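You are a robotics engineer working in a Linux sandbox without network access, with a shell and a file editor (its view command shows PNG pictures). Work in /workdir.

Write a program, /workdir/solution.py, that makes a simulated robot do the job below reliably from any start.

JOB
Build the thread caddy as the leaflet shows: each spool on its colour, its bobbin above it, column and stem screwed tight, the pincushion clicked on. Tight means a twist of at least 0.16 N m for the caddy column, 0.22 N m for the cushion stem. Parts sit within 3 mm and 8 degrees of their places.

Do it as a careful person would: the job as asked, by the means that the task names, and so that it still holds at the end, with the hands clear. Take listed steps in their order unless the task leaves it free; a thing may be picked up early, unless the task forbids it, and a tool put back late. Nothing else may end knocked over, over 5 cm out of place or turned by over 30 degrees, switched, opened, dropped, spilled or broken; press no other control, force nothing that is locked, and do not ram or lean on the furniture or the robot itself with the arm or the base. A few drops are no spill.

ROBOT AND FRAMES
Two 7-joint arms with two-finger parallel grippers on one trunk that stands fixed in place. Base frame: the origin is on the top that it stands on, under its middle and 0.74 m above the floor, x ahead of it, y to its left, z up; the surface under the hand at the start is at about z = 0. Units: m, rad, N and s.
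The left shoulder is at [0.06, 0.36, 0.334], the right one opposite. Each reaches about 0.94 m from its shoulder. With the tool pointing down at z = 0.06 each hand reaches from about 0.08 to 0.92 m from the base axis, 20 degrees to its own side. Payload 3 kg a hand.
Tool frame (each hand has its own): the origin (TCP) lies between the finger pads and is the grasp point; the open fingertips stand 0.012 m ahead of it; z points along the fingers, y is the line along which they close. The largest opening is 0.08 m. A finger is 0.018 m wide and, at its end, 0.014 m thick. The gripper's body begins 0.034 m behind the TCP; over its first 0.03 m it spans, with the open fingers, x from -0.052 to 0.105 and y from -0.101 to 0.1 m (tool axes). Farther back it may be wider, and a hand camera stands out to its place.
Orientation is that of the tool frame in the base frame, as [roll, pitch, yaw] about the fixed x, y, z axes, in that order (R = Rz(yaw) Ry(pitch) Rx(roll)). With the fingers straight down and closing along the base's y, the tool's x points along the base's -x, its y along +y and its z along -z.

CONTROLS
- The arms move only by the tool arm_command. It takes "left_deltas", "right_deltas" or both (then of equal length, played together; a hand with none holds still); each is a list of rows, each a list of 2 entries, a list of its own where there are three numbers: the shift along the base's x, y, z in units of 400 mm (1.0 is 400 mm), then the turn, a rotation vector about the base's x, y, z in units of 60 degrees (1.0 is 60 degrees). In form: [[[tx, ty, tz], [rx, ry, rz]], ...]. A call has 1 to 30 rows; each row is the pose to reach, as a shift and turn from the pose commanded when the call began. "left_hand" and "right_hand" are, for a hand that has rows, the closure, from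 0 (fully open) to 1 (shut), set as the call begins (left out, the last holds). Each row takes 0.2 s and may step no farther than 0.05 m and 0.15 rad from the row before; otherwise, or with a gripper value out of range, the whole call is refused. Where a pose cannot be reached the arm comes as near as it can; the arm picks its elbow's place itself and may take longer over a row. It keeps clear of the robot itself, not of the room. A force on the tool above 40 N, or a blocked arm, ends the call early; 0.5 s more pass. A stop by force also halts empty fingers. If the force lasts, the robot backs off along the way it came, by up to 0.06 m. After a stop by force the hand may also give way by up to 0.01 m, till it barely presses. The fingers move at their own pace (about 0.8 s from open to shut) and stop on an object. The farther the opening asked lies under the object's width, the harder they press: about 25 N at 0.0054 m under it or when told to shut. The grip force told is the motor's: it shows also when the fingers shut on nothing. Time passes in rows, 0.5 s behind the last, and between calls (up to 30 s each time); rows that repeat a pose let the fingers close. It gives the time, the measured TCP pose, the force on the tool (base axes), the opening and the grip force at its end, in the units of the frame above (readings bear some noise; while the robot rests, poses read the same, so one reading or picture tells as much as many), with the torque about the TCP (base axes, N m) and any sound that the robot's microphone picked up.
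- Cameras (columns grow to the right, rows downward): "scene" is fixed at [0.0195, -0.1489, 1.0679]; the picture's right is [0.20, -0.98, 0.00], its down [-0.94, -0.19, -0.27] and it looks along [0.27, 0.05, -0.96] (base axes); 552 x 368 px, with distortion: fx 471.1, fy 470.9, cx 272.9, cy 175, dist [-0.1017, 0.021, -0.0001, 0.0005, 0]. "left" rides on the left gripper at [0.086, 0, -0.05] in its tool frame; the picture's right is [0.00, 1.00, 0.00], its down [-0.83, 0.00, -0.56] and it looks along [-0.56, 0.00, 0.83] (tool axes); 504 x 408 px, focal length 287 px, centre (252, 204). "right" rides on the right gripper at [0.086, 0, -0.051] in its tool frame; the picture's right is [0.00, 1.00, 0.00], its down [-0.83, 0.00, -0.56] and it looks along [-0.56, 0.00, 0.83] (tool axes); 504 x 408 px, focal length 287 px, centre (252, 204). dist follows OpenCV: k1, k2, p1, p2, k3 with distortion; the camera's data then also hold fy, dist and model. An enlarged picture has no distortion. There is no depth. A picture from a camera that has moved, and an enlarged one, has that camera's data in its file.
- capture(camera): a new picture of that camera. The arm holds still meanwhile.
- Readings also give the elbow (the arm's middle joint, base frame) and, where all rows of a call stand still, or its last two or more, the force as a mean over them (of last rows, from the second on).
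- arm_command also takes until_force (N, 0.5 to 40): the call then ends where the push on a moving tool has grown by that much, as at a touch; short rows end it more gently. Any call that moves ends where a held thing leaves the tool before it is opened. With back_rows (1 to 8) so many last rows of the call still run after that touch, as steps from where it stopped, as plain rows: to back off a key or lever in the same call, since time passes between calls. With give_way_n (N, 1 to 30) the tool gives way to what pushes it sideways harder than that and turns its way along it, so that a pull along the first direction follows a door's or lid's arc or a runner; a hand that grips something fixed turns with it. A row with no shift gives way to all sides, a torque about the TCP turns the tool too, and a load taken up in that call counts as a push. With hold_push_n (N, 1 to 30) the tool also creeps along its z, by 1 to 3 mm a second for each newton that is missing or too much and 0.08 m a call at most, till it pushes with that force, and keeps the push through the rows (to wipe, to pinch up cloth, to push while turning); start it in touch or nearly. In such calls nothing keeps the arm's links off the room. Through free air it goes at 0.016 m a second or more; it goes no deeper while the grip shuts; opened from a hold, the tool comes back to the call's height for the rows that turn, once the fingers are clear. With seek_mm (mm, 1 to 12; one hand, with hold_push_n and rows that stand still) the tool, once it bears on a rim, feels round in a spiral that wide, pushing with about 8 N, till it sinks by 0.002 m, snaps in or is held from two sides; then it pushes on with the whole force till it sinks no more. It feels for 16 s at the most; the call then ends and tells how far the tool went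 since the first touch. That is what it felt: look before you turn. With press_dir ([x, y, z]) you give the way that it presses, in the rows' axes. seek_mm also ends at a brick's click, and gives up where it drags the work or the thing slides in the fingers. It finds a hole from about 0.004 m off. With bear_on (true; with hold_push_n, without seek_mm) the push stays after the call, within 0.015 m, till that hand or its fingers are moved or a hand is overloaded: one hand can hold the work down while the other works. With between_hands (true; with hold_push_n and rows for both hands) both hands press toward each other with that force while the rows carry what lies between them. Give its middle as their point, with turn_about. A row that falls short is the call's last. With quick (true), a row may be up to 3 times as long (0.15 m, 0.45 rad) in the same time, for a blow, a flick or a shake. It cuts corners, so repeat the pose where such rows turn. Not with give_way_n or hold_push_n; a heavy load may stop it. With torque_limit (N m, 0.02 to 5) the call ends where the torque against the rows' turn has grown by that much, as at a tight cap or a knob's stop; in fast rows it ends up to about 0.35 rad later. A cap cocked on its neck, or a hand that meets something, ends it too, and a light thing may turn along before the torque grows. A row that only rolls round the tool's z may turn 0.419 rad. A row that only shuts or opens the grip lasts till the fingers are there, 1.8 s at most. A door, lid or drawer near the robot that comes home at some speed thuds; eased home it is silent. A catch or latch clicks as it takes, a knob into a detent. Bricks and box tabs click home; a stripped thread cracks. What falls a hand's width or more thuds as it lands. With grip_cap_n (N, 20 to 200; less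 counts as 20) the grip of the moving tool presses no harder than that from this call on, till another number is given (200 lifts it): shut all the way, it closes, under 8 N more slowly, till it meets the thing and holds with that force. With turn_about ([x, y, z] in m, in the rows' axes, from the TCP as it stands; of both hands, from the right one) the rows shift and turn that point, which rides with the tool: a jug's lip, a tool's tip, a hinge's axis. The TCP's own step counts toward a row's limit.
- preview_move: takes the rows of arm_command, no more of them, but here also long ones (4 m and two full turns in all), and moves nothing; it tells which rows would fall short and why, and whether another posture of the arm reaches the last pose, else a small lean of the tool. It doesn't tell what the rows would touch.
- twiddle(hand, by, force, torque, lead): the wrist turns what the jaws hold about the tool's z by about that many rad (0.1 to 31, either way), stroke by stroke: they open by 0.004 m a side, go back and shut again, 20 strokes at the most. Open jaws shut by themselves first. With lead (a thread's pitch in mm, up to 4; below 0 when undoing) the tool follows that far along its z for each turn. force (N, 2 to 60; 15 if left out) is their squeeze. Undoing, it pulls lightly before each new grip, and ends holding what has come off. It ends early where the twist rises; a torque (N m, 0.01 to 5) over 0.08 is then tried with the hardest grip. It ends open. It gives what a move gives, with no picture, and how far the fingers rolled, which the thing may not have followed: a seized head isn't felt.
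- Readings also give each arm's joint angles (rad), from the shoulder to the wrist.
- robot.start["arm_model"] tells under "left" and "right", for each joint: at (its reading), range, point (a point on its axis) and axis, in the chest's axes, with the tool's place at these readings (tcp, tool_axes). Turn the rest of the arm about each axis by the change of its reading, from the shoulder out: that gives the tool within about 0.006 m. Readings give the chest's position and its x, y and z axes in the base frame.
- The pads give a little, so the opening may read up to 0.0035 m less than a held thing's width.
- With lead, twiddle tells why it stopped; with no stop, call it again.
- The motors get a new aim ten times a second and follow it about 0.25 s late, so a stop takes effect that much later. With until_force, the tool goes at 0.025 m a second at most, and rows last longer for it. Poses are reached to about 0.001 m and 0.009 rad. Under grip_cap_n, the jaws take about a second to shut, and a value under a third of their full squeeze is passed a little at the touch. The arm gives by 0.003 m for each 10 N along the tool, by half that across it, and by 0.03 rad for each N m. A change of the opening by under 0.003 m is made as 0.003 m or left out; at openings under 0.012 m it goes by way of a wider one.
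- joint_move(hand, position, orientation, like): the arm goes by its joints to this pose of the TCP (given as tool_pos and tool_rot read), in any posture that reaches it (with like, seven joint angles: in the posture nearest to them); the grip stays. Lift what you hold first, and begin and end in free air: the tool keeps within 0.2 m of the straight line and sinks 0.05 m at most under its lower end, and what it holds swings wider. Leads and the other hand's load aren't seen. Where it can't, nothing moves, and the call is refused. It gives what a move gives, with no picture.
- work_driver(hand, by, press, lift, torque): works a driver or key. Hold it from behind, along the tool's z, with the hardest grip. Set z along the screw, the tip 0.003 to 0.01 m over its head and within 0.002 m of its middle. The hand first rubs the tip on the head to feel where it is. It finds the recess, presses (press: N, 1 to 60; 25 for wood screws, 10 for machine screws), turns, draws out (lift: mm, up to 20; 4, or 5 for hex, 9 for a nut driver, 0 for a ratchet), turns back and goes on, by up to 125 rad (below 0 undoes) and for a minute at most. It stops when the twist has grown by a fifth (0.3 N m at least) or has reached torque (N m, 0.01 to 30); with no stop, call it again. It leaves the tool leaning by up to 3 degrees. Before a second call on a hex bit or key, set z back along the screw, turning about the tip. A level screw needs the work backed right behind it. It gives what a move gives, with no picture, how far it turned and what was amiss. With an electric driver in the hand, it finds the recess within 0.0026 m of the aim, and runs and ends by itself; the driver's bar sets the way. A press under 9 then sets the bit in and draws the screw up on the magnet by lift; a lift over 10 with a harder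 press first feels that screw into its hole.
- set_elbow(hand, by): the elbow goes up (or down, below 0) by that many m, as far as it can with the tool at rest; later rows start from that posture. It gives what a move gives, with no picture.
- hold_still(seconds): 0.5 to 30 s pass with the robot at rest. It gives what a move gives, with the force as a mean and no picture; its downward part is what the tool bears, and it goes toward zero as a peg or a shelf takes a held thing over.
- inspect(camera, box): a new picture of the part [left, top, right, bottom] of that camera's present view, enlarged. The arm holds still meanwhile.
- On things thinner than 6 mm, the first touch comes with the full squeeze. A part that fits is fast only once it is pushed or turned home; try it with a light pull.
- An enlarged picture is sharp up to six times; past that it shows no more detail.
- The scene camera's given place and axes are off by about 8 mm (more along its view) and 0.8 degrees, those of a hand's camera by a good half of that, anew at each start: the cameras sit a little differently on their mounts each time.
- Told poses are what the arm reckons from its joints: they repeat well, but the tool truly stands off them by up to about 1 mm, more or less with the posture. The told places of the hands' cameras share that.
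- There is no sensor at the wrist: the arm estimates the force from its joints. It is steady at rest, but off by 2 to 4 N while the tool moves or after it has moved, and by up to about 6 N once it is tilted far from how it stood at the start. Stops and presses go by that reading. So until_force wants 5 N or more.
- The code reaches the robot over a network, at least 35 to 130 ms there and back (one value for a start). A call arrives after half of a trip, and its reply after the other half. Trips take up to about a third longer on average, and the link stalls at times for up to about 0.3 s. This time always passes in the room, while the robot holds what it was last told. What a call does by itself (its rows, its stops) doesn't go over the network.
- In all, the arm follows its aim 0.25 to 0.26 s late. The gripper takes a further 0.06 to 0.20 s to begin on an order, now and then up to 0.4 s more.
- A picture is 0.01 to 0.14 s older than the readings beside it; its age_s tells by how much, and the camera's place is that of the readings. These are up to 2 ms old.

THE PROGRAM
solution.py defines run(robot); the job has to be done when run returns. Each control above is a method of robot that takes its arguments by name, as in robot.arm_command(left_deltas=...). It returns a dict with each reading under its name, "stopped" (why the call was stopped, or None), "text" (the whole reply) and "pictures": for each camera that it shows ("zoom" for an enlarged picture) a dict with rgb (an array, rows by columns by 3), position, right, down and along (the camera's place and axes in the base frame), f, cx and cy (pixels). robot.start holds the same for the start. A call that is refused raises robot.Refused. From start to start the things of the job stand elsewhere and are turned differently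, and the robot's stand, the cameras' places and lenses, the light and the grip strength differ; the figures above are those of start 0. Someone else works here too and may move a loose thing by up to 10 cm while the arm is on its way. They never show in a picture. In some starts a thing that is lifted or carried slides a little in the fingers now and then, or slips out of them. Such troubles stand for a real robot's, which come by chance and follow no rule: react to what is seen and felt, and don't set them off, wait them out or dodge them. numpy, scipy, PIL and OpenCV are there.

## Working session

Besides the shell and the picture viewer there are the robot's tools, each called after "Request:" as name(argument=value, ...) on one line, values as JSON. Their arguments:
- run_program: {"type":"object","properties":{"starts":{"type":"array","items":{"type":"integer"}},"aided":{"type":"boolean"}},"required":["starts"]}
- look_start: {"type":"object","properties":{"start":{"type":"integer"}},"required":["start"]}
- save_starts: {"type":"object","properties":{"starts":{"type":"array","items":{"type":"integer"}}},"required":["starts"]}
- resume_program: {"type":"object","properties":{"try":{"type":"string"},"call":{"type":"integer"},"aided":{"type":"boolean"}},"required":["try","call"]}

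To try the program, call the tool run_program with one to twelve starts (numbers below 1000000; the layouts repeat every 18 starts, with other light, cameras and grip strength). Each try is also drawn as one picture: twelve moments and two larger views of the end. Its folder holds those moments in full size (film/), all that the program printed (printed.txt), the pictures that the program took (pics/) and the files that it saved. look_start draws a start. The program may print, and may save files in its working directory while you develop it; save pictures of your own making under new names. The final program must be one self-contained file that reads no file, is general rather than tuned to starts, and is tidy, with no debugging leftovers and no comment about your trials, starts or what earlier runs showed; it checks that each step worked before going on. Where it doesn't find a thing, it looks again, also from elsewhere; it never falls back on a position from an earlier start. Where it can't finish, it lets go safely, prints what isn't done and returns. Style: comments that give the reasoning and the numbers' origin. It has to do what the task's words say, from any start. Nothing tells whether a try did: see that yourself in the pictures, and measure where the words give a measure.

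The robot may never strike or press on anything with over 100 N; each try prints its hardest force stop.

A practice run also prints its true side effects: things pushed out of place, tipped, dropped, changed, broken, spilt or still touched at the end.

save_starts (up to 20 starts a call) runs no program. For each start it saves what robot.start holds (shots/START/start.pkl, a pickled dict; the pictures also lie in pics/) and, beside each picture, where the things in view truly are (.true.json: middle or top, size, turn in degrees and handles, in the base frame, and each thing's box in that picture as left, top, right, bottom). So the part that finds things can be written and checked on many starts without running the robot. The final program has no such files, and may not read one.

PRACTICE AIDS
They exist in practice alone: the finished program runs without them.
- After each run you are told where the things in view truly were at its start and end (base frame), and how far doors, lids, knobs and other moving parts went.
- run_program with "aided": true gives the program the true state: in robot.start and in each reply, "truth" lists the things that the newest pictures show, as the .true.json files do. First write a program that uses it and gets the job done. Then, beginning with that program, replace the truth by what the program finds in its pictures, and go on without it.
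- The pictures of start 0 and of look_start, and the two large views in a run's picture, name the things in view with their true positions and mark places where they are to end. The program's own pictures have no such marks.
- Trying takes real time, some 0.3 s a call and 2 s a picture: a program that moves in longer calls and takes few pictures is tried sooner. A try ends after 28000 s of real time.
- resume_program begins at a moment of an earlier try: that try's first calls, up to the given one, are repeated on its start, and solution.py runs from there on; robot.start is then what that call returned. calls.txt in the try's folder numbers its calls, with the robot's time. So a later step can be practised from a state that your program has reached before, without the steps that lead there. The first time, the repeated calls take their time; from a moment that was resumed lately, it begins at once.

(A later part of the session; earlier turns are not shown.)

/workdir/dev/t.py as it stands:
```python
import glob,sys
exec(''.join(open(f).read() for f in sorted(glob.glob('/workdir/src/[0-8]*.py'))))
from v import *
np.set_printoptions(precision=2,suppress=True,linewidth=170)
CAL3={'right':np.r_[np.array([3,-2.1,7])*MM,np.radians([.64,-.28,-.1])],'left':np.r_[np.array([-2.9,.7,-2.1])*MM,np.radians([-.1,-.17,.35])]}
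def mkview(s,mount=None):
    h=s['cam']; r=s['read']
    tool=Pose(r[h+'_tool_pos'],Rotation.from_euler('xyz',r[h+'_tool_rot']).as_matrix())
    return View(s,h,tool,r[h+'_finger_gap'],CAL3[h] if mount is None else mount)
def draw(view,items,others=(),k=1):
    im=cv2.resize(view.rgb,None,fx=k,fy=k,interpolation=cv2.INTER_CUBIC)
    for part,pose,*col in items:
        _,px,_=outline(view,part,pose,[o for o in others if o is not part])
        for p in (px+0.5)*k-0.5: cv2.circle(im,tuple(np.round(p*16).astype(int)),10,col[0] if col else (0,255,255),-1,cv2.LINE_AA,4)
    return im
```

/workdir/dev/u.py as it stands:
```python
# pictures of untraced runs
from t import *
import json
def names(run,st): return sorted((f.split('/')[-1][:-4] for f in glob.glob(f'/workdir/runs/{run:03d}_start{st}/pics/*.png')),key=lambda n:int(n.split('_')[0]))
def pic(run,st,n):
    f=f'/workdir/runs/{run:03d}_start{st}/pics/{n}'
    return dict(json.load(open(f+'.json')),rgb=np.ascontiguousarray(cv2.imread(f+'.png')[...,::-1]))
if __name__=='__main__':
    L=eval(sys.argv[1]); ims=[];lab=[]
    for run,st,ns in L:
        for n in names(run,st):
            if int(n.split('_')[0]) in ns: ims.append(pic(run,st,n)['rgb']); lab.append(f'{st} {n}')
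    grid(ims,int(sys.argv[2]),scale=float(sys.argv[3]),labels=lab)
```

```bash
cd /workdir; cp solution.py tmp/final_run47.py; cp -r src tmp/src_run47; md5sum solution.py; python -c "import solution; print(solution.run)"; grep -n "open(\|pickle\|log(" solution.py; cat dev/e44v.py
```

```text
97975e49c59fca282859a9b68132e27b  solution.py
<function run at 0x7fbe92fbccc0>
363:        self.log = cv2.GaussianBlur(np.log(self.rgb.astype(np.float32) + 25), (0, 0), 1.0)
1010:    def in_the_open(self, point):
from e38 import ev
from e41 import montage
D={119:([(219,142),(256,92),(316,113),(314,175),(254,192)],[(226,142),(294,103),(294,182)],-90),
123:([(276,150),(307,95),(367,106),(375,169),(319,194)],[(284,149),(346,101),(356,179)],-98),
124:([(265,200),(299,148),(359,164),(362,226),(304,248)],[(273,198),(339,157),(341,236)],-91),
125:([(258,14),(295,-35),(354,-17),(354,45),(295,65)],[(267,14),(335,-25),(334,53)],-89),
126:([(205,-130),(246,-177),(303,-154),(299,-91),(237,-76)],[(213,-130),(284,-161),(276,-84)],-83),
127:([(257,108),(289,55),(349,70),(354,132),(297,156)],[(264,111),(326,63),(336,141)],-97),
128:([(262,25),(295,-28),(355,-13),(359,50),(302,72)],[(270,25),(335,-18),(339,59)],-93),
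129:([(246,99),(276,45),(338,56),(345,118),(288,145)],[(254,96),(318,51),(324,129)],-95),
130:([(200,248),(240,200),(297,222),(294,285),(234,301)],[(208,248),(278,214),(272,292)],-86),
131:([(258,81),(292,30),(352,47),(355,108),(297,130)],[(266,82),(332,39),(335,117)],-93),
132:([None,(232,81),(292,99),(295,160),(235,182)],[(205,134),(271,91),(275,169)],-93),
133:([(188,249),(229,203),(287,228),(281,289),(219,303)],[(196,250),(267,219),(259,296)],-84)}
ev(D); montage(44,D)
```

Request:
run_program(starts=[125,134,135,136,137,138,139,140,141,142,143,144])

```text
start 125: the program ran to its end; ended at 1308 s after 764 calls; force stops 0; side effects: none; picture: runs/047_start125/film.png
truly, at the start (base frame, m): caddy tier middle [0.447, -0.271, 0.043], turned -83.0 degrees; silk spool middle [0.344, -0.163, 0.029], turned -83.0 degrees; silk bobbin middle [0.267, 0.255, 0.01], turned 99.0 degrees; silk spool middle [0.426, 0.214, 0.029], turned -85.0 degrees; silk bobbin middle [0.296, -0.224, 0.01], turned -83.0 degrees; silk spool middle [0.339, 0.36, 0.029], turned -85.0 degrees; silk bobbin middle [0.294, -0.403, 0.006], turned -127.0 degrees; silk spool middle [0.351, 0.205, 0.029], turned -85.0 degrees; silk bobbin middle [0.342, -0.223, 0.01], turned -37.0 degrees; silk spool middle [0.403, -0.154, 0.029], turned -83.0 degrees; silk bobbin middle [0.239, 0.356, 0.01], turned -85.0 degrees; silk spool middle [0.345, 0.282, 0.029], turned -85.0 degrees; silk bobbin middle [0.302, -0.279, 0.01], turned -83.0 degrees; silk spool middle [0.294, 0.306, 0.029], turned 57.0 degrees; silk bobbin middle [0.242, 0.185, 0.01], turned 6.0 degrees; silk spool middle [0.305, 0.195, 0.029], turned 121.0 degrees
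truly, at the end (base frame, m): caddy tier middle [0.312, 0.015, 0.149], turned -89.0 degrees; silk spool middle [0.26, 0.016, 0.047], turned -91.0 degrees; silk bobbin middle [0.259, 0.016, 0.078], turned -159.0 degrees; silk spool middle [0.296, -0.035, 0.047], turned 151.0 degrees; silk bobbin middle [0.296, -0.035, 0.078], turned -82.0 degrees; silk spool middle [0.355, 0.047, 0.047], turned -103.0 degrees; silk spool middle [0.296, 0.066, 0.047], turned 177.0 degrees; silk bobbin middle [0.296, 0.066, 0.078], turned -128.0 degrees; silk spool middle [0.268, 0.014, 0.145], turned 53.0 degrees; silk bobbin middle [0.267, 0.014, 0.176], turned -93.0 degrees; silk spool middle [0.336, -0.023, 0.145], turned -165.0 degrees; silk bobbin middle [0.336, -0.023, 0.176], turned -122.0 degrees; silk spool middle [0.334, 0.054, 0.145], turned 123.0 degrees; silk bobbin middle [0.334, 0.055, 0.176], turned -27.0 degrees; caddy column middle [0.312, 0.016, 0.083], turned -144.0 degrees; cushion stem middle [0.312, 0.016, 0.179], turned 42.0 degrees
teal spool: the teal spool is not in the fingers
red spool: the red spool is not where it was
The caddy is built.

start 134: the program ran to its end; ended at 1312 s after 755 calls; force stops 0; side effects: none; picture: runs/047_start134/film.png
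truly, at the start (base frame, m): caddy tier middle [0.362, -0.19, 0.043], turned -85.0 degrees; silk spool middle [0.261, -0.079, 0.029], turned -85.0 degrees; silk bobbin middle [0.279, 0.256, 0.01], turned -130.0 degrees; silk spool middle [0.413, 0.271, 0.029], turned -92.0 degrees; silk bobbin middle [0.263, -0.16, 0.01], turned 44.0 degrees; silk spool middle [0.343, 0.426, 0.029], turned -92.0 degrees; silk bobbin middle [0.202, -0.269, 0.01], turned 13.0 degrees; silk spool middle [0.338, 0.27, 0.029], turned -92.0 degrees; silk bobbin middle [0.206, -0.082, 0.01], turned -85.0 degrees; silk spool middle [0.32, -0.071, 0.029], turned -85.0 degrees; silk bobbin middle [0.243, 0.433, 0.01], turned -92.0 degrees; silk spool middle [0.34, 0.348, 0.029], turned -92.0 degrees; silk bobbin middle [0.246, -0.121, 0.01], turned -179.0 degrees; silk spool middle [0.29, 0.399, 0.029], turned -92.0 degrees; silk bobbin middle [0.233, 0.311, 0.01], turned -121.0 degrees; silk spool middle [0.285, 0.328, 0.029], turned 54.0 degrees
truly, at the end (base frame, m): caddy tier middle [0.273, 0.089, 0.149], turned -96.0 degrees; silk spool middle [0.22, 0.096, 0.047], turned 47.0 degrees; silk bobbin middle [0.22, 0.096, 0.078], turned 113.0 degrees; silk spool middle [0.251, 0.041, 0.047], turned 151.0 degrees; silk bobbin middle [0.252, 0.041, 0.078], turned 146.0 degrees; silk spool middle [0.312, 0.054, 0.047], turned -9.0 degrees; silk bobbin middle [0.312, 0.054, 0.078], turned 99.0 degrees; silk spool middle [0.319, 0.116, 0.047], turned 133.0 degrees; silk bobbin middle [0.32, 0.116, 0.078], turned 117.0 degrees; silk spool middle [0.262, 0.142, 0.047], turned -168.0 degrees; silk bobbin middle [0.263, 0.141, 0.078], turned -125.0 degrees; silk spool middle [0.228, 0.094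, 0.145], turned 52.0 degrees; silk bobbin middle [0.229, 0.094, 0.176], turned -71.0 degrees; silk spool middle [0.291, 0.048, 0.145], turned -137.0 degrees; silk bobbin middle [0.291, 0.049, 0.176], turned 174.0 degrees; silk spool middle [0.299, 0.125, 0.145], turned 60.0 degrees
blue bobbin: the blue bobbin is not where it was
The caddy is built.

start 135: the program ran to its end; ended at 2636 s after 1346 calls; force stops 0; side effects: none; picture: runs/047_start135/film.png
truly, at the start (base frame, m): caddy tier middle [0.438, -0.274, 0.043], turned -84.0 degrees; silk spool middle [0.317, -0.168, 0.029], turned 33.0 degrees; silk bobbin middle [0.246, 0.245, 0.01], turned -84.0 degrees; silk spool middle [0.425, 0.212, 0.029], turned -84.0 degrees; silk bobbin middle [0.264, -0.222, 0.01], turned -30.0 degrees; silk spool middle [0.336, 0.357, 0.029], turned -84.0 degrees; silk spool middle [0.351, 0.202, 0.029], turned -84.0 degrees; silk bobbin middle [0.264, -0.162, 0.01], turned -100.0 degrees; silk spool middle [0.396, -0.155, 0.029], turned -84.0 degrees; silk bobbin middle [0.236, 0.352, 0.01], turned -84.0 degrees; silk spool middle [0.343, 0.28, 0.029], turned -84.0 degrees; silk bobbin middle [0.279, -0.275, 0.01], turned -68.0 degrees; silk spool middle [0.287, 0.324, 0.029], turned -84.0 degrees; silk bobbin middle [0.252, 0.19, 0.01], turned -84.0 degrees; silk spool middle [0.294, 0.257, 0.029], turned -46.0 degrees; silk bobbin middle [0.236, 0.297, 0.01], turned -84.0 degrees
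truly, at the end (base frame, m): caddy tier middle [0.287, 0.097, 0.071], turned 171.0 degrees; silk spool middle [0.256, 0.009, 0.047], turned -50.0 degrees; silk bobbin middle [0.257, 0.01, 0.078], turned 36.0 degrees; silk spool middle [0.297, -0.037, 0.047], turned 163.0 degrees; silk bobbin middle [0.297, -0.036, 0.078], turned 74.0 degrees; silk spool middle [0.355, -0.011, 0.047], turned -8.0 degrees; silk bobbin middle [0.355, -0.012, 0.078], turned -110.0 degrees; silk spool middle [0.349, 0.05, 0.047], turned 151.0 degrees; silk bobbin middle [0.349, 0.05, 0.078], turned -145.0 degrees; silk spool middle [0.288, 0.064, 0.047], turned -166.0 degrees; silk bobbin middle [0.287, 0.064, 0.078], turned -89.0 degrees; silk spool middle [0.343, 0.28, 0.029], turned -84.0 degrees; silk bobbin middle [0.28, -0.275, 0.01], turned -68.0 degrees; silk spool middle [0.287, 0.324, 0.029], turned -84.0 degrees; silk bobbin middle [0.252, 0.19, 0.01], turned -84.0 degrees; silk spool middle [0.294, 0.257, 0.029], turned -46.0 degrees
teal spool: the right arm was stopped: stopped in row 4 (right hand): the held thing left the tool; the commanded pose is now the measured one
teal spool: the teal spool is not to be found
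yellow bobbin: the left arm would fall short
yellow bobbin: the left arm would fall short
yellow bobbin: the left arm would fall short
yellow bobbin: the left arm would fall short
yellow bobbin: the left arm would fall short
tier: the tier does not sit on its place
tier: the tier is not to be found
tier: the tier is not to be found
tier: the tier is not to be found
tier: the tier is not to be found
tier: the tier is not to be found
Not done: tier, stem, pink spool, purple spool, blue spool, pink bobbin, purple bobbin, blue bobbin, cushion

start 136: the program ran to its end; ended at 1422 s after 819 calls; force stops 0; side effects: none; picture: runs/047_start136/film.png
truly, at the start (base frame, m): caddy tier middle [0.366, -0.09, 0.043], turned -93.0 degrees; silk spool middle [0.256, 0.037, 0.029], turned -74.0 degrees; silk bobbin middle [0.223, 0.462, 0.01], turned 134.0 degrees; silk spool middle [0.425, 0.392, 0.029], turned -93.0 degrees; silk bobbin middle [0.239, -0.011, 0.01], turned -165.0 degrees; silk spool middle [0.357, 0.549, 0.029], turned -93.0 degrees; silk spool middle [0.35, 0.393, 0.029], turned -93.0 degrees; silk bobbin middle [0.273, -0.045, 0.01], turned -94.0 degrees; silk spool middle [0.342, 0.033, 0.029], turned -93.0 degrees; silk bobbin middle [0.287, 0.561, 0.01], turned -47.0 degrees; silk spool middle [0.353, 0.471, 0.029], turned -93.0 degrees; silk bobbin middle [0.222, -0.073, 0.01], turned -93.0 degrees; silk spool middle [0.301, 0.484, 0.029], turned 88.0 degrees; silk bobbin middle [0.296, 0.387, 0.01], turned -48.0 degrees; silk spool middle [0.299, 0.428, 0.029], turned -93.0 degrees; silk bobbin middle [0.25, 0.504, 0.01], turned -93.0 degrees
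truly, at the end (base frame, m): caddy tier middle [0.281, 0.214, 0.149], turned -93.0 degrees; silk spool middle [0.228, 0.217, 0.047], turned -157.0 degrees; silk bobbin middle [0.228, 0.217, 0.078], turned -138.0 degrees; silk spool middle [0.262, 0.165, 0.047], turned -66.0 degrees; silk bobbin middle [0.262, 0.165, 0.078], turned 163.0 degrees; silk spool middle [0.321, 0.181, 0.047], turned 164.0 degrees; silk bobbin middle [0.322, 0.182, 0.078], turned -33.0 degrees; silk spool middle [0.325, 0.243, 0.047], turned -56.0 degrees; silk spool middle [0.267, 0.266, 0.047], turned -168.0 degrees; silk bobbin middle [0.267, 0.266, 0.078], turned -179.0 degrees; silk spool middle [0.236, 0.217, 0.145], turned 142.0 degrees; silk bobbin middle [0.236, 0.217, 0.176], turned 73.0 degrees; silk spool middle [0.301, 0.174, 0.145], turned 5.0 degrees; silk bobbin middle [0.301, 0.174, 0.176], turned -163.0 degrees; silk spool middle [0.306, 0.252, 0.145], turned 35.0 degrees; silk bobbin middle [0.307, 0.252, 0.176], turned -56.0 degrees
The caddy is built.

start 137: the program ran to its end; ended at 1418 s after 811 calls; force stops 0; side effects: none; picture: runs/047_start137/film.png
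truly, at the start (base frame, m): caddy tier middle [0.391, -0.142, 0.043], turned -84.0 degrees; silk spool middle [0.297, -0.13, 0.029], turned -87.0 degrees; silk bobbin middle [0.198, 0.371, 0.01], turned 51.0 degrees; silk spool middle [0.401, 0.332, 0.029], turned -88.0 degrees; silk spool middle [0.321, 0.482, 0.029], turned -88.0 degrees; silk spool middle [0.326, 0.326, 0.029], turned -88.0 degrees; silk bobbin middle [0.21, -0.028, 0.01], turned 155.0 degrees; silk spool middle [0.348, -0.024, 0.029], turned -84.0 degrees; silk bobbin middle [0.247, 0.495, 0.01], turned 47.0 degrees; silk spool middle [0.323, 0.404, 0.029], turned -88.0 degrees; silk bobbin middle [0.3, -0.057, 0.01], turned 145.0 degrees; silk spool middle [0.27, 0.453, 0.029], turned -88.0 degrees; silk bobbin middle [0.226, 0.321, 0.01], turned -88.0 degrees; silk spool middle [0.273, 0.358, 0.029], turned -88.0 degrees; silk bobbin middle [0.261, 0.411, 0.01], turned -58.0 degrees; caddy column middle [0.399, 0.487, 0.065], turned -88.0 degrees
truly, at the end (base frame, m): caddy tier middle [0.271, 0.142, 0.149], turned -93.0 degrees; silk spool middle [0.219, 0.145, 0.047], turned 92.0 degrees; silk bobbin middle [0.219, 0.145, 0.078], turned -114.0 degrees; silk spool middle [0.253, 0.092, 0.047], turned 160.0 degrees; silk bobbin middle [0.253, 0.092, 0.078], turned -129.0 degrees; silk spool middle [0.312, 0.109, 0.047], turned -126.0 degrees; silk bobbin middle [0.312, 0.109, 0.078], turned -21.0 degrees; silk spool middle [0.316, 0.171, 0.047], turned 140.0 degrees; silk bobbin middle [0.315, 0.172, 0.078], turned 13.0 degrees; silk spool middle [0.257, 0.194, 0.047], turned -163.0 degrees; silk bobbin middle [0.258, 0.193, 0.078], turned -8.0 degrees; silk spool middle [0.226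, 0.145, 0.145], turned 108.0 degrees; silk bobbin middle [0.226, 0.145, 0.176], turned -121.0 degrees; silk spool middle [0.291, 0.102, 0.145], turned -171.0 degrees; silk bobbin middle [0.291, 0.102, 0.176], turned -162.0 degrees; silk spool middle [0.295, 0.18, 0.145], turned 150.0 degrees
yellow spool: the yellow spool is not where it was
The caddy is built.

start 138: the program ran to its end; ended at 1351 s after 775 calls; force stops 0; side effects: none; picture: runs/047_start138/film.png
truly, at the start (base frame, m): caddy tier middle [0.369, -0.217, 0.043], turned -96.0 degrees; silk spool middle [0.291, -0.089, 0.029], turned -96.0 degrees; silk bobbin middle [0.282, 0.329, 0.01], turned -96.0 degrees; silk spool middle [0.451, 0.262, 0.029], turned -96.0 degrees; silk bobbin middle [0.275, -0.192, 0.01], turned 1.0 degrees; silk spool middle [0.392, 0.422, 0.029], turned -96.0 degrees; silk bobbin middle [0.136, -0.201, 0.006], turned -77.0 degrees; silk spool middle [0.377, 0.267, 0.029], turned -96.0 degrees; silk bobbin middle [0.227, -0.104, 0.01], turned -1.0 degrees; silk spool middle [0.351, -0.093, 0.029], turned -96.0 degrees; silk bobbin middle [0.293, 0.436, 0.01], turned -96.0 degrees; silk spool middle [0.384, 0.344, 0.029], turned -96.0 degrees; silk bobbin middle [0.224, -0.148, 0.01], turned 66.0 degrees; silk spool middle [0.34, 0.366, 0.029], turned -117.0 degrees; silk bobbin middle [0.313, 0.255, 0.01], turned 46.0 degrees; silk spool middle [0.25, 0.274, 0.029], turned -51.0 degrees
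truly, at the end (base frame, m): caddy tier middle [0.299, 0.092, 0.149], turned -97.0 degrees; silk spool middle [0.246, 0.097, 0.047], turned 39.0 degrees; silk bobbin middle [0.246, 0.098, 0.078], turned -153.0 degrees; silk spool middle [0.278, 0.043, 0.047], turned 139.0 degrees; silk spool middle [0.338, 0.057, 0.047], turned -170.0 degrees; silk spool middle [0.345, 0.118, 0.047], turned -131.0 degrees; silk bobbin middle [0.345, 0.118, 0.078], turned -177.0 degrees; silk spool middle [0.288, 0.143, 0.047], turned 29.0 degrees; silk bobbin middle [0.287, 0.144, 0.078], turned 60.0 degrees; silk spool middle [0.255, 0.097, 0.145], turned -109.0 degrees; silk bobbin middle [0.255, 0.098, 0.176], turned 70.0 degrees; silk spool middle [0.318, 0.051, 0.145], turned -153.0 degrees; silk bobbin middle [0.318, 0.051, 0.176], turned -102.0 degrees; silk spool middle [0.326, 0.128, 0.145], turned -167.0 degrees; silk bobbin middle [0.326, 0.127, 0.176], turned -17.0 degrees; caddy column middle [0.299, 0.092, 0.083], turned 92.0 degrees
teal spool: the teal spool is not where it was
The caddy is built.

start 139: the program ran to its end; ended at 744 s after 316 calls; force stops 0; side effects: none; picture: runs/047_start139/film.png
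truly, at the start (base frame, m): caddy tier middle [0.385, -0.3, 0.043], turned -90.0 degrees; silk spool middle [0.285, -0.277, 0.029], turned -107.0 degrees; silk bobbin middle [0.285, 0.167, 0.01], turned -6.0 degrees; silk spool middle [0.424, 0.185, 0.029], turned -90.0 degrees; silk bobbin middle [0.241, -0.234, 0.01], turned -90.0 degrees; silk spool middle [0.35, 0.339, 0.029], turned -90.0 degrees; silk bobbin middle [0.218, -0.356, 0.01], turned 55.0 degrees; silk spool middle [0.349, 0.183, 0.029], turned -90.0 degrees; silk bobbin middle [0.254, -0.199, 0.01], turned -12.0 degrees; silk spool middle [0.356, -0.177, 0.029], turned -90.0 degrees; silk bobbin middle [0.25, 0.343, 0.01], turned -90.0 degrees; silk spool middle [0.349, 0.261, 0.029], turned -90.0 degrees; silk bobbin middle [0.29, -0.167, 0.01], turned 96.0 degrees; silk spool middle [0.298, 0.311, 0.029], turned -90.0 degrees; silk bobbin middle [0.249, 0.181, 0.01], turned -90.0 degrees; silk spool middle [0.297, 0.216, 0.029], turned -90.0 degrees
truly, at the end (base frame, m): caddy tier middle [0.385, -0.3, 0.043], turned -90.0 degrees; silk spool middle [0.285, -0.277, 0.029], turned -107.0 degrees; silk bobbin middle [0.285, 0.167, 0.01], turned -6.0 degrees; silk spool middle [0.424, 0.185, 0.029], turned -90.0 degrees; silk bobbin middle [0.241, -0.234, 0.01], turned -90.0 degrees; silk spool middle [0.35, 0.339, 0.029], turned -90.0 degrees; silk bobbin middle [0.218, -0.356, 0.01], turned 55.0 degrees; silk spool middle [0.349, 0.183, 0.029], turned -90.0 degrees; silk bobbin middle [0.254, -0.199, 0.01], turned -12.0 degrees; silk spool middle [0.356, -0.177, 0.029], turned -90.0 degrees; silk bobbin middle [0.25, 0.343, 0.01], turned -90.0 degrees; silk spool middle [0.349, 0.261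, 0.029], turned -90.0 degrees; silk bobbin middle [0.29, -0.167, 0.01], turned 96.0 degrees; silk spool middle [0.298, 0.311, 0.029], turned -90.0 degrees; silk bobbin middle [0.249, 0.181, 0.01], turned -90.0 degrees; silk spool middle [0.297, 0.216, 0.029], turned -90.0 degrees
column: the right arm was stopped: stopped in row 4 (right hand): the held thing left the tool; the commanded pose is now the measured one
column: no grip reaches the column
column: no grip reaches the column
column: no grip reaches the column
column: no grip reaches the column
column: no grip reaches the column
Not done: column, teal spool, green spool, yellow spool, orange spool, red spool, teal bobbin, green bobbin, yellow bobbin, orange bobbin, red bobbin, tier, stem, pink spool, purple spool, blue spool, pink bobbin, purple bobbin, blue bobbin, cushion

start 140: the program ran to its end; ended at 1229 s after 717 calls; force stops 0; side effects: none; picture: runs/047_start140/film.png
truly, at the start (base frame, m): caddy tier middle [0.402, -0.239, 0.043], turned -93.0 degrees; silk spool middle [0.288, -0.131, 0.029], turned 157.0 degrees; silk bobbin middle [0.265, 0.305, 0.01], turned -28.0 degrees; silk spool middle [0.466, 0.244, 0.029], turned -94.0 degrees; silk bobbin middle [0.24, -0.181, 0.01], turned -53.0 degrees; silk spool middle [0.402, 0.402, 0.029], turned -94.0 degrees; silk spool middle [0.391, 0.246, 0.029], turned -94.0 degrees; silk bobbin middle [0.246, -0.092, 0.01], turned -75.0 degrees; silk spool middle [0.378, -0.116, 0.029], turned -93.0 degrees; silk bobbin middle [0.341, 0.325, 0.01], turned 114.0 degrees; silk spool middle [0.396, 0.324, 0.029], turned -94.0 degrees; silk bobbin middle [0.297, -0.199, 0.01], turned -133.0 degrees; silk spool middle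 [0.283, 0.409, 0.029], turned -131.0 degrees; silk bobbin middle [0.291, 0.251, 0.01], turned -94.0 degrees; silk spool middle [0.342, 0.282, 0.029], turned -94.0 degrees; silk bobbin middle [0.294, 0.359, 0.01], turned -94.0 degrees
truly, at the end (base frame, m): caddy tier middle [0.317, 0.071, 0.149], turned -95.0 degrees; silk spool middle [0.264, 0.075, 0.047], turned -83.0 degrees; silk bobbin middle [0.264, 0.074, 0.078], turned 67.0 degrees; silk spool middle [0.297, 0.022, 0.047], turned 144.0 degrees; silk spool middle [0.357, 0.036, 0.047], turned 177.0 degrees; silk spool middle [0.361, 0.098, 0.047], turned 144.0 degrees; silk bobbin middle [0.361, 0.098, 0.078], turned -28.0 degrees; silk spool middle [0.305, 0.122, 0.047], turned -163.0 degrees; silk bobbin middle [0.304, 0.122, 0.078], turned 58.0 degrees; silk spool middle [0.273, 0.075, 0.145], turned 60.0 degrees; silk bobbin middle [0.273, 0.074, 0.176], turned 71.0 degrees; silk spool middle [0.336, 0.03, 0.145], turned -165.0 degrees; silk bobbin middle [0.336, 0.03, 0.176], turned 152.0 degrees; silk spool middle [0.343, 0.107, 0.145], turned 91.0 degrees; silk bobbin middle [0.343, 0.107, 0.176], turned -37.0 degrees; caddy column middle [0.317, 0.07, 0.083], turned 13.0 degrees
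The caddy is built.

start 141: the program ran to its end; ended at 1376 s after 773 calls; force stops 0; side effects: none; picture: runs/047_start141/film.png
truly, at the start (base frame, m): caddy tier middle [0.414, -0.146, 0.043], turned -89.0 degrees; silk spool middle [0.309, -0.036, 0.029], turned 165.0 degrees; silk bobbin middle [0.294, 0.397, 0.01], turned -63.0 degrees; silk spool middle [0.485, 0.306, 0.029], turned -101.0 degrees; silk bobbin middle [0.286, -0.088, 0.01], turned 45.0 degrees; silk spool middle [0.439, 0.47, 0.029], turned -101.0 degrees; silk bobbin middle [0.131, -0.16, 0.006], turned 141.0 degrees; silk spool middle [0.411, 0.317, 0.029], turned -101.0 degrees; silk bobbin middle [0.267, -0.026, 0.01], turned -89.0 degrees; silk spool middle [0.382, -0.024, 0.029], turned -89.0 degrees; silk bobbin middle [0.34, 0.479, 0.01], turned 87.0 degrees; silk spool middle [0.425, 0.393, 0.029], turned -101.0 degrees; silk bobbin middle [0.25, -0.134, 0.01], turned 165.0 degrees; silk spool middle [0.368, 0.42, 0.029], turned 170.0 degrees; silk bobbin middle [0.363, 0.311, 0.01], turned -33.0 degrees; silk spool middle [0.366, 0.358, 0.029], turned -101.0 degrees
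truly, at the end (base frame, m): caddy tier middle [0.329, 0.143, 0.149], turned -97.0 degrees; silk spool middle [0.276, 0.149, 0.047], turned 46.0 degrees; silk bobbin middle [0.277, 0.15, 0.078], turned -47.0 degrees; silk spool middle [0.307, 0.095, 0.047], turned 153.0 degrees; silk spool middle [0.368, 0.106, 0.047], turned -47.0 degrees; silk spool middle [0.375, 0.169, 0.047], turned 134.0 degrees; silk bobbin middle [0.375, 0.169, 0.078], turned -36.0 degrees; silk spool middle [0.319, 0.195, 0.047], turned -167.0 degrees; silk bobbin middle [0.319, 0.195, 0.078], turned 92.0 degrees; silk spool middle [0.285, 0.149, 0.145], turned -128.0 degrees; silk bobbin middle [0.285, 0.149, 0.176], turned 157.0 degrees; silk spool middle [0.346, 0.101, 0.145], turned 98.0 degrees; silk bobbin middle [0.346, 0.102, 0.176], turned -171.0 degrees; silk spool middle [0.357, 0.179, 0.145], turned 60.0 degrees; silk bobbin middle [0.357, 0.178, 0.176], turned -38.0 degrees; caddy column middle [0.329, 0.143, 0.083], turned 43.0 degrees
pink spool: the pink spool is not where it was
The caddy is built.

start 142: the program ran to its end; ended at 1578 s after 892 calls; force stops 0; side effects: none; picture: runs/047_start142/film.png
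truly, at the start (base frame, m): caddy tier middle [0.403, -0.107, 0.043], turned -93.0 degrees; silk spool middle [0.33, 0.013, 0.029], turned 177.0 degrees; silk bobbin middle [0.271, 0.429, 0.01], turned -97.0 degrees; silk spool middle [0.461, 0.376, 0.029], turned -93.0 degrees; silk bobbin middle [0.269, 0.021, 0.01], turned -51.0 degrees; silk spool middle [0.394, 0.532, 0.029], turned -93.0 degrees; silk bobbin middle [0.074, -0.158, 0.006], turned -147.0 degrees; silk spool middle [0.386, 0.376, 0.029], turned -93.0 degrees; silk bobbin middle [0.307, -0.036, 0.01], turned 114.0 degrees; silk spool middle [0.379, 0.016, 0.029], turned -93.0 degrees; silk bobbin middle [0.27, 0.536, 0.01], turned 107.0 degrees; silk spool middle [0.39, 0.454, 0.029], turned -93.0 degrees; silk bobbin middle [0.302, -0.093, 0.01], turned 50.0 degrees; silk spool middle [0.341, 0.46, 0.029], turned 14.0 degrees; silk bobbin middle [0.27, 0.391, 0.01], turned 36.0 degrees; silk spool middle [0.339, 0.389, 0.029], turned -94.0 degrees
truly, at the end (base frame, m): caddy tier middle [0.318, 0.197, 0.149], turned -94.0 degrees; silk spool middle [0.264, 0.202, 0.047], turned 123.0 degrees; silk bobbin middle [0.265, 0.202, 0.078], turned 168.0 degrees; silk spool middle [0.297, 0.148, 0.047], turned -66.0 degrees; silk bobbin middle [0.298, 0.148, 0.078], turned 124.0 degrees; silk spool middle [0.357, 0.163, 0.047], turned 154.0 degrees; silk bobbin middle [0.358, 0.164, 0.078], turned 161.0 degrees; silk spool middle [0.362, 0.226, 0.047], turned -67.0 degrees; silk bobbin middle [0.362, 0.226, 0.078], turned -150.0 degrees; silk spool middle [0.304, 0.248, 0.047], turned -167.0 degrees; silk bobbin middle [0.304, 0.249, 0.078], turned 49.0 degrees; silk spool middle [0.273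, 0.2, 0.145], turned -26.0 degrees; silk bobbin middle [0.273, 0.2, 0.176], turned 160.0 degrees; silk spool middle [0.337, 0.157, 0.145], turned -49.0 degrees; silk bobbin middle [0.337, 0.156, 0.176], turned -71.0 degrees; silk spool middle [0.343, 0.234, 0.145], turned -25.0 degrees
red bobbin: the left arm was stopped: stopped in row 5 (left hand): the held thing left the tool; the commanded pose is now the measured one
The caddy is built.

start 143: the program ran to its end; ended at 1318 s after 734 calls; force stops 0; side effects: none; picture: runs/047_start143/film.png
truly, at the start (base frame, m): caddy tier middle [0.447, -0.271, 0.043], turned -83.0 degrees; silk spool middle [0.344, -0.163, 0.029], turned -83.0 degrees; silk bobbin middle [0.267, 0.255, 0.01], turned 99.0 degrees; silk spool middle [0.426, 0.214, 0.029], turned -85.0 degrees; silk bobbin middle [0.296, -0.224, 0.01], turned -83.0 degrees; silk spool middle [0.339, 0.36, 0.029], turned -85.0 degrees; silk bobbin middle [0.294, -0.403, 0.006], turned -127.0 degrees; silk spool middle [0.351, 0.205, 0.029], turned -85.0 degrees; silk bobbin middle [0.342, -0.223, 0.01], turned -37.0 degrees; silk spool middle [0.403, -0.154, 0.029], turned -83.0 degrees; silk bobbin middle [0.239, 0.356, 0.01], turned -85.0 degrees; silk spool middle [0.345, 0.282, 0.029], turned -85.0 degrees; silk bobbin middle [0.302, -0.279, 0.01], turned -83.0 degrees; silk spool middle [0.294, 0.307, 0.029], turned 57.0 degrees; silk bobbin middle [0.242, 0.185, 0.01], turned 6.0 degrees; silk spool middle [0.305, 0.195, 0.029], turned 121.0 degrees
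truly, at the end (base frame, m): caddy tier middle [0.312, 0.015, 0.149], turned -83.0 degrees; silk spool middle [0.26, 0.008, 0.047], turned 105.0 degrees; silk bobbin middle [0.259, 0.009, 0.078], turned -174.0 degrees; silk spool middle [0.302, -0.037, 0.047], turned 143.0 degrees; silk spool middle [0.359, -0.011, 0.047], turned -29.0 degrees; silk spool middle [0.351, 0.051, 0.047], turned 131.0 degrees; silk bobbin middle [0.351, 0.051, 0.078], turned -42.0 degrees; silk spool middle [0.29, 0.063, 0.047], turned -156.0 degrees; silk bobbin middle [0.29, 0.063, 0.078], turned -98.0 degrees; silk spool middle [0.266, 0.009, 0.145], turned 59.0 degrees; silk bobbin middle [0.267, 0.009, 0.176], turned -85.0 degrees; silk spool middle [0.339, -0.022, 0.145], turned -158.0 degrees; silk bobbin middle [0.339, -0.021, 0.176], turned -140.0 degrees; silk spool middle [0.329, 0.056, 0.145], turned 128.0 degrees; silk bobbin middle [0.329, 0.056, 0.176], turned -17.0 degrees; caddy column middle [0.312, 0.015, 0.083], turned 61.0 degrees
green spool: the green spool is not where it was
The caddy is built.

start 144: the program ran to its end; ended at 1394 s after 797 calls; force stops 0; side effects: none; picture: runs/047_start144/film.png
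truly, at the start (base frame, m): caddy tier middle [0.383, -0.416, 0.043], turned -85.0 degrees; silk spool middle [0.283, -0.304, 0.029], turned -85.0 degrees; silk bobbin middle [0.179, 0.096, 0.01], turned -173.0 degrees; silk spool middle [0.369, 0.035, 0.029], turned -91.0 degrees; silk bobbin middle [0.281, -0.356, 0.01], turned 88.0 degrees; silk spool middle [0.296, 0.189, 0.029], turned -91.0 degrees; silk spool middle [0.294, 0.033, 0.029], turned -91.0 degrees; silk spool middle [0.343, -0.297, 0.029], turned -85.0 degrees; silk bobbin middle [0.196, 0.194, 0.01], turned -91.0 degrees; silk spool middle [0.295, 0.111, 0.029], turned -91.0 degrees; silk bobbin middle [0.292, -0.413, 0.01], turned 23.0 degrees; silk spool middle [0.25, 0.184, 0.029], turned -117.0 degrees; silk bobbin middle [0.194, 0.032, 0.01], turned -91.0 degrees; silk spool middle [0.247, 0.085, 0.029], turned -75.0 degrees; silk bobbin middle [0.19, 0.14, 0.01], turned -91.0 degrees; caddy column middle [0.374, 0.19, 0.065], turned -91.0 degrees
truly, at the end (base frame, m): caddy tier middle [0.258, -0.126, 0.149], turned -85.0 degrees; silk spool middle [0.205, -0.13, 0.047], turned 49.0 degrees; silk bobbin middle [0.204, -0.13, 0.078], turned -168.0 degrees; silk spool middle [0.246, -0.177, 0.047], turned 136.0 degrees; silk spool middle [0.303, -0.153, 0.047], turned -145.0 degrees; silk spool middle [0.298, -0.09, 0.047], turned -24.0 degrees; silk spool middle [0.237, -0.077, 0.047], turned -100.0 degrees; silk bobbin middle [0.236, -0.077, 0.078], turned -151.0 degrees; silk spool middle [0.213, -0.13, 0.145], turned 118.0 degrees; silk bobbin middle [0.213, -0.129, 0.176], turned 74.0 degrees; silk spool middle [0.284, -0.163, 0.145], turned -153.0 degrees; silk bobbin middle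 [0.284, -0.162, 0.176], turned -104.0 degrees; silk spool middle [0.277, -0.085, 0.145], turned -48.0 degrees; silk bobbin middle [0.277, -0.085, 0.176], turned -26.0 degrees; cushion stem middle [0.258, -0.126, 0.179], turned -100.0 degrees; pincushion middle [0.258, -0.126, 0.231], turned 86.0 degrees
green spool: the green spool is not where it was
The caddy is built.
```

```bash
cd /workdir; md5sum solution.py; cd dev; python - <<'E'
from u import *
for st in (135,139):
    N=names(47,st); G=[[n.split('_')[0] for n in g] for z,g in itertools.groupby(N,lambda n:'zoom' in n)]
    print(st,[(g[0],g[-1],len(g)) for g in G][:40])
print(names(47,139)[19:45])
E
grep -n "hold_still\|twiddle" ../runs/047_start135/calls.txt | tr '\n' ';'; echo; grep -n "hold_still" ../runs/047_start139/calls.txt | tr '\n' ';'; ls -l --time-style=full-iso ../runs/047_*/film.png | awk '{print $7,$9}'
```

```text
97975e49c59fca282859a9b68132e27b  solution.py
135 [('000', '032', 11), ('035', '125', 18), ('138', '162', 8), ('166', '188', 10), ('195', '216', 7), ('220', '241', 8), ('249', '266', 6), ('269', '277', 4), ('284', '303', 6), ('312', '312', 1), ('316', '339', 8), ('342', '365', 9), ('371', '392', 7), ('395', '415', 6), ('423', '439', 6), ('443', '870', 96), ('875', '897', 8), ('899', '900', 2), ('906', '1006', 27), ('1008', '1009', 2), ('1015', '1114', 27), ('1116', '1117', 2), ('1123', '1221', 27), ('1224', '1225', 2), ('1231', '1329', 27), ('1331', '1332', 2), ('1338', '1407', 19)]
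139 [('000', '034', 11), ('037', '094', 13), ('105', '131', 8), ('133', '151', 6), ('158', '180', 7), ('184', '184', 1), ('191', '214', 8), ('217', '227', 4), ('233', '255', 7), ('258', '258', 1), ('265', '288', 8), ('292', '292', 1), ('299', '353', 16), ('356', '356', 1)]
['071_zoom', '080_zoom', '083_zoom', '089_zoom', '094_zoom', '105_left', '108_left', '111_left', '115_left', '122_right', '124_right', '127_right', '131_right', '133_zoom', '134_zoom', '138_zoom', '142_zoom', '146_zoom', '151_zoom', '158_left', '160_left', '168_right', '171_right', '175_right', '178_right', '180_right']
91:91 218.2 s twiddle;92:92 266.5 s twiddle;93:93 279.5 s twiddle;108:108 298.9 s hold_still;275:275 660.9 s hold_still;816:816 1675.6 s hold_still;920:920 1863.9 s hold_still;1026:1026 2056.2 s hold_still;1132:1132 2248.3 s hold_still;1238:1238 2437.4 s hold_still;
77:77 160.1 s hold_still;154:154 346.6 s hold_still;222:222 525.1 s hold_still;253:253 605.8 s hold_still;282:282 657.5 s hold_still;00:00:00.000000000 ../runs/047_start125/film.png
00:00:00.000000000 ../runs/047_start134/film.png
00:00:00.000000000 ../runs/047_start135/film.png
00:00:00.000000000 ../runs/047_start136/film.png
00:00:00.000000000 ../runs/047_start137/film.png
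00:00:00.000000000 ../runs/047_start138/film.png
00:00:00.000000000 ../runs/047_start139/film.png
00:00:00.000000000 ../runs/047_start140/film.png
00:00:00.000000000 ../runs/047_start141/film.png
00:00:00.000000000 ../runs/047_start142/film.png
00:00:00.000000000 ../runs/047_start143/film.png
00:00:00.000000000 ../runs/047_start144/film.png
```

View /workdir/runs/047_start135/film.png

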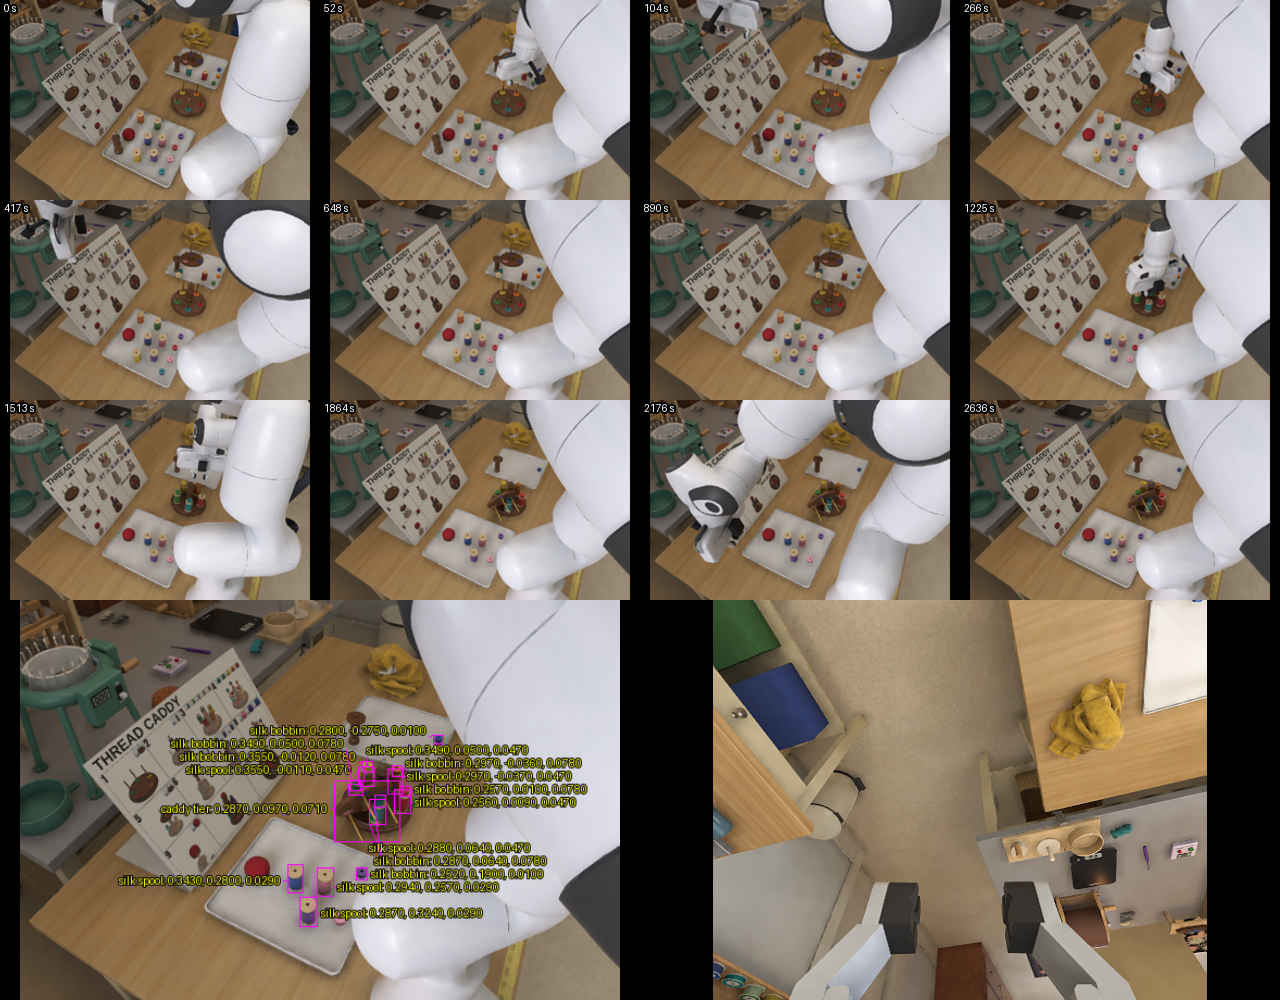

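View /workdir/runs/047_start139/film.png

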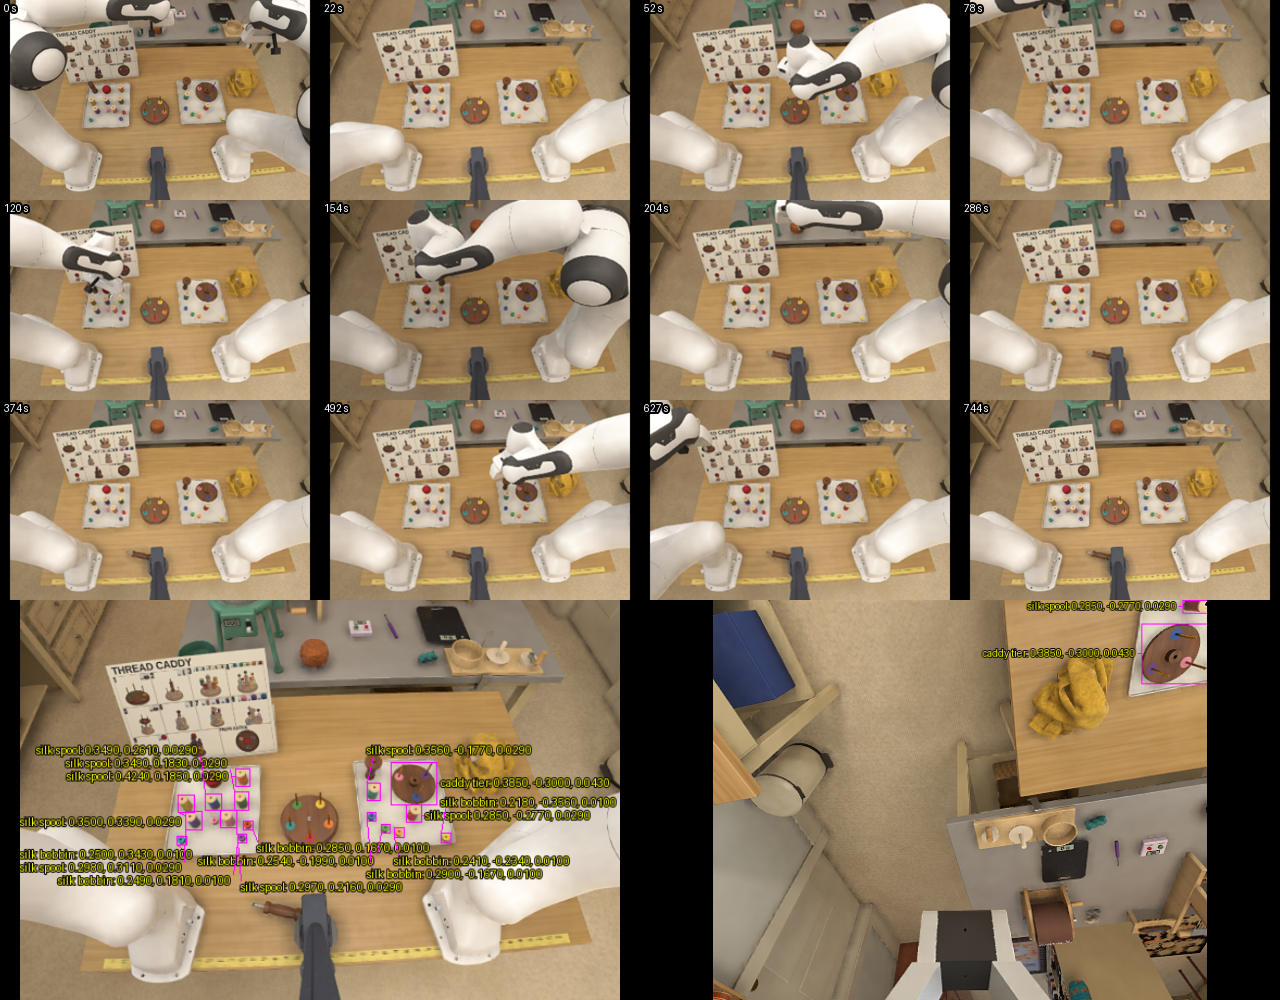

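```bash
cd /workdir/dev; sed -n 770,818p ../runs/047_start135/calls.txt | tr '\n' ';'; echo; sed -n 50,80p ../runs/047_start139/calls.txt | tr '\n' ';'; python u.py "[(47,135,range(825,872))]" 4 .75; cp ../tmp/a.png ../tmp/b.png; python u.py "[(47,139,[71,80,83,89,94,184,258,292]),(47,135,[121,125,312,439,443,447,448,449,450])]" 4 .7
```

```text
770 1594.3 s arm_command;771 1594.3 s inspect;772 1594.8 s inspect;773 1613.6 s arm_command;774 1613.7 s preview_move;775 1614.5 s arm_command;776 1616.2 s arm_command;777 1617.6 s arm_command;778 1618.3 s arm_command;779 1618.6 s preview_move;780 1619.8 s arm_command;781 1619.8 s inspect;782 1623.3 s joint_move;783 1623.4 s inspect;784 1626.0 s preview_move;785 1627.1 s arm_command;786 1627.2 s inspect;787 1629.5 s inspect;788 1635.8 s arm_command;789 1635.8 s preview_move;790 1636.6 s arm_command;791 1638.7 s arm_command;792 1640.1 s arm_command;793 1641.1 s arm_command;794 1641.3 s preview_move;795 1642.5 s arm_command;796 1642.6 s inspect;797 1646.2 s joint_move;798 1646.3 s inspect;799 1649.7 s joint_move;800 1649.8 s inspect;801 1653.2 s joint_move;802 1653.3 s inspect;803 1656.0 s preview_move;804 1657.2 s arm_command;805 1657.3 s inspect;806 1659.9 s inspect;807 1666.9 s arm_command;808 1667.0 s preview_move;809 1667.8 s arm_command;810 1669.9 s arm_command;811 1671.0 s arm_command;812 1672.0 s arm_command;813 1673.0 s arm_command;814 1673.8 s arm_command;815 1673.8 s inspect;816 1675.6 s hold_still;817 1677.5 s joint_move;818 1679.2 s joint_move;
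50 92.4 s inspect;51 95.2 s joint_move;52 97.9 s joint_move;53 98.0 s inspect;54 120.4 s joint_move;55 120.5 s inspect;56 126.5 s joint_move;57 128.2 s joint_move;58 130.0 s joint_move;59 132.0 s arm_command;60 134.2 s joint_move;61 137.1 s joint_move;62 137.2 s inspect;63 137.5 s preview_move;64 142.3 s arm_command;65 142.4 s inspect;66 143.4 s arm_command;67 146.0 s arm_command;68 147.1 s arm_command;69 148.9 s arm_command;70 149.0 s inspect;71 151.9 s joint_move;72 154.3 s joint_move;73 156.6 s joint_move;74 156.7 s inspect;75 157.2 s preview_move;76 158.5 s arm_command;77 160.1 s hold_still;78 160.9 s arm_command;79 163.4 s joint_move;80 165.2 s joint_move;
```

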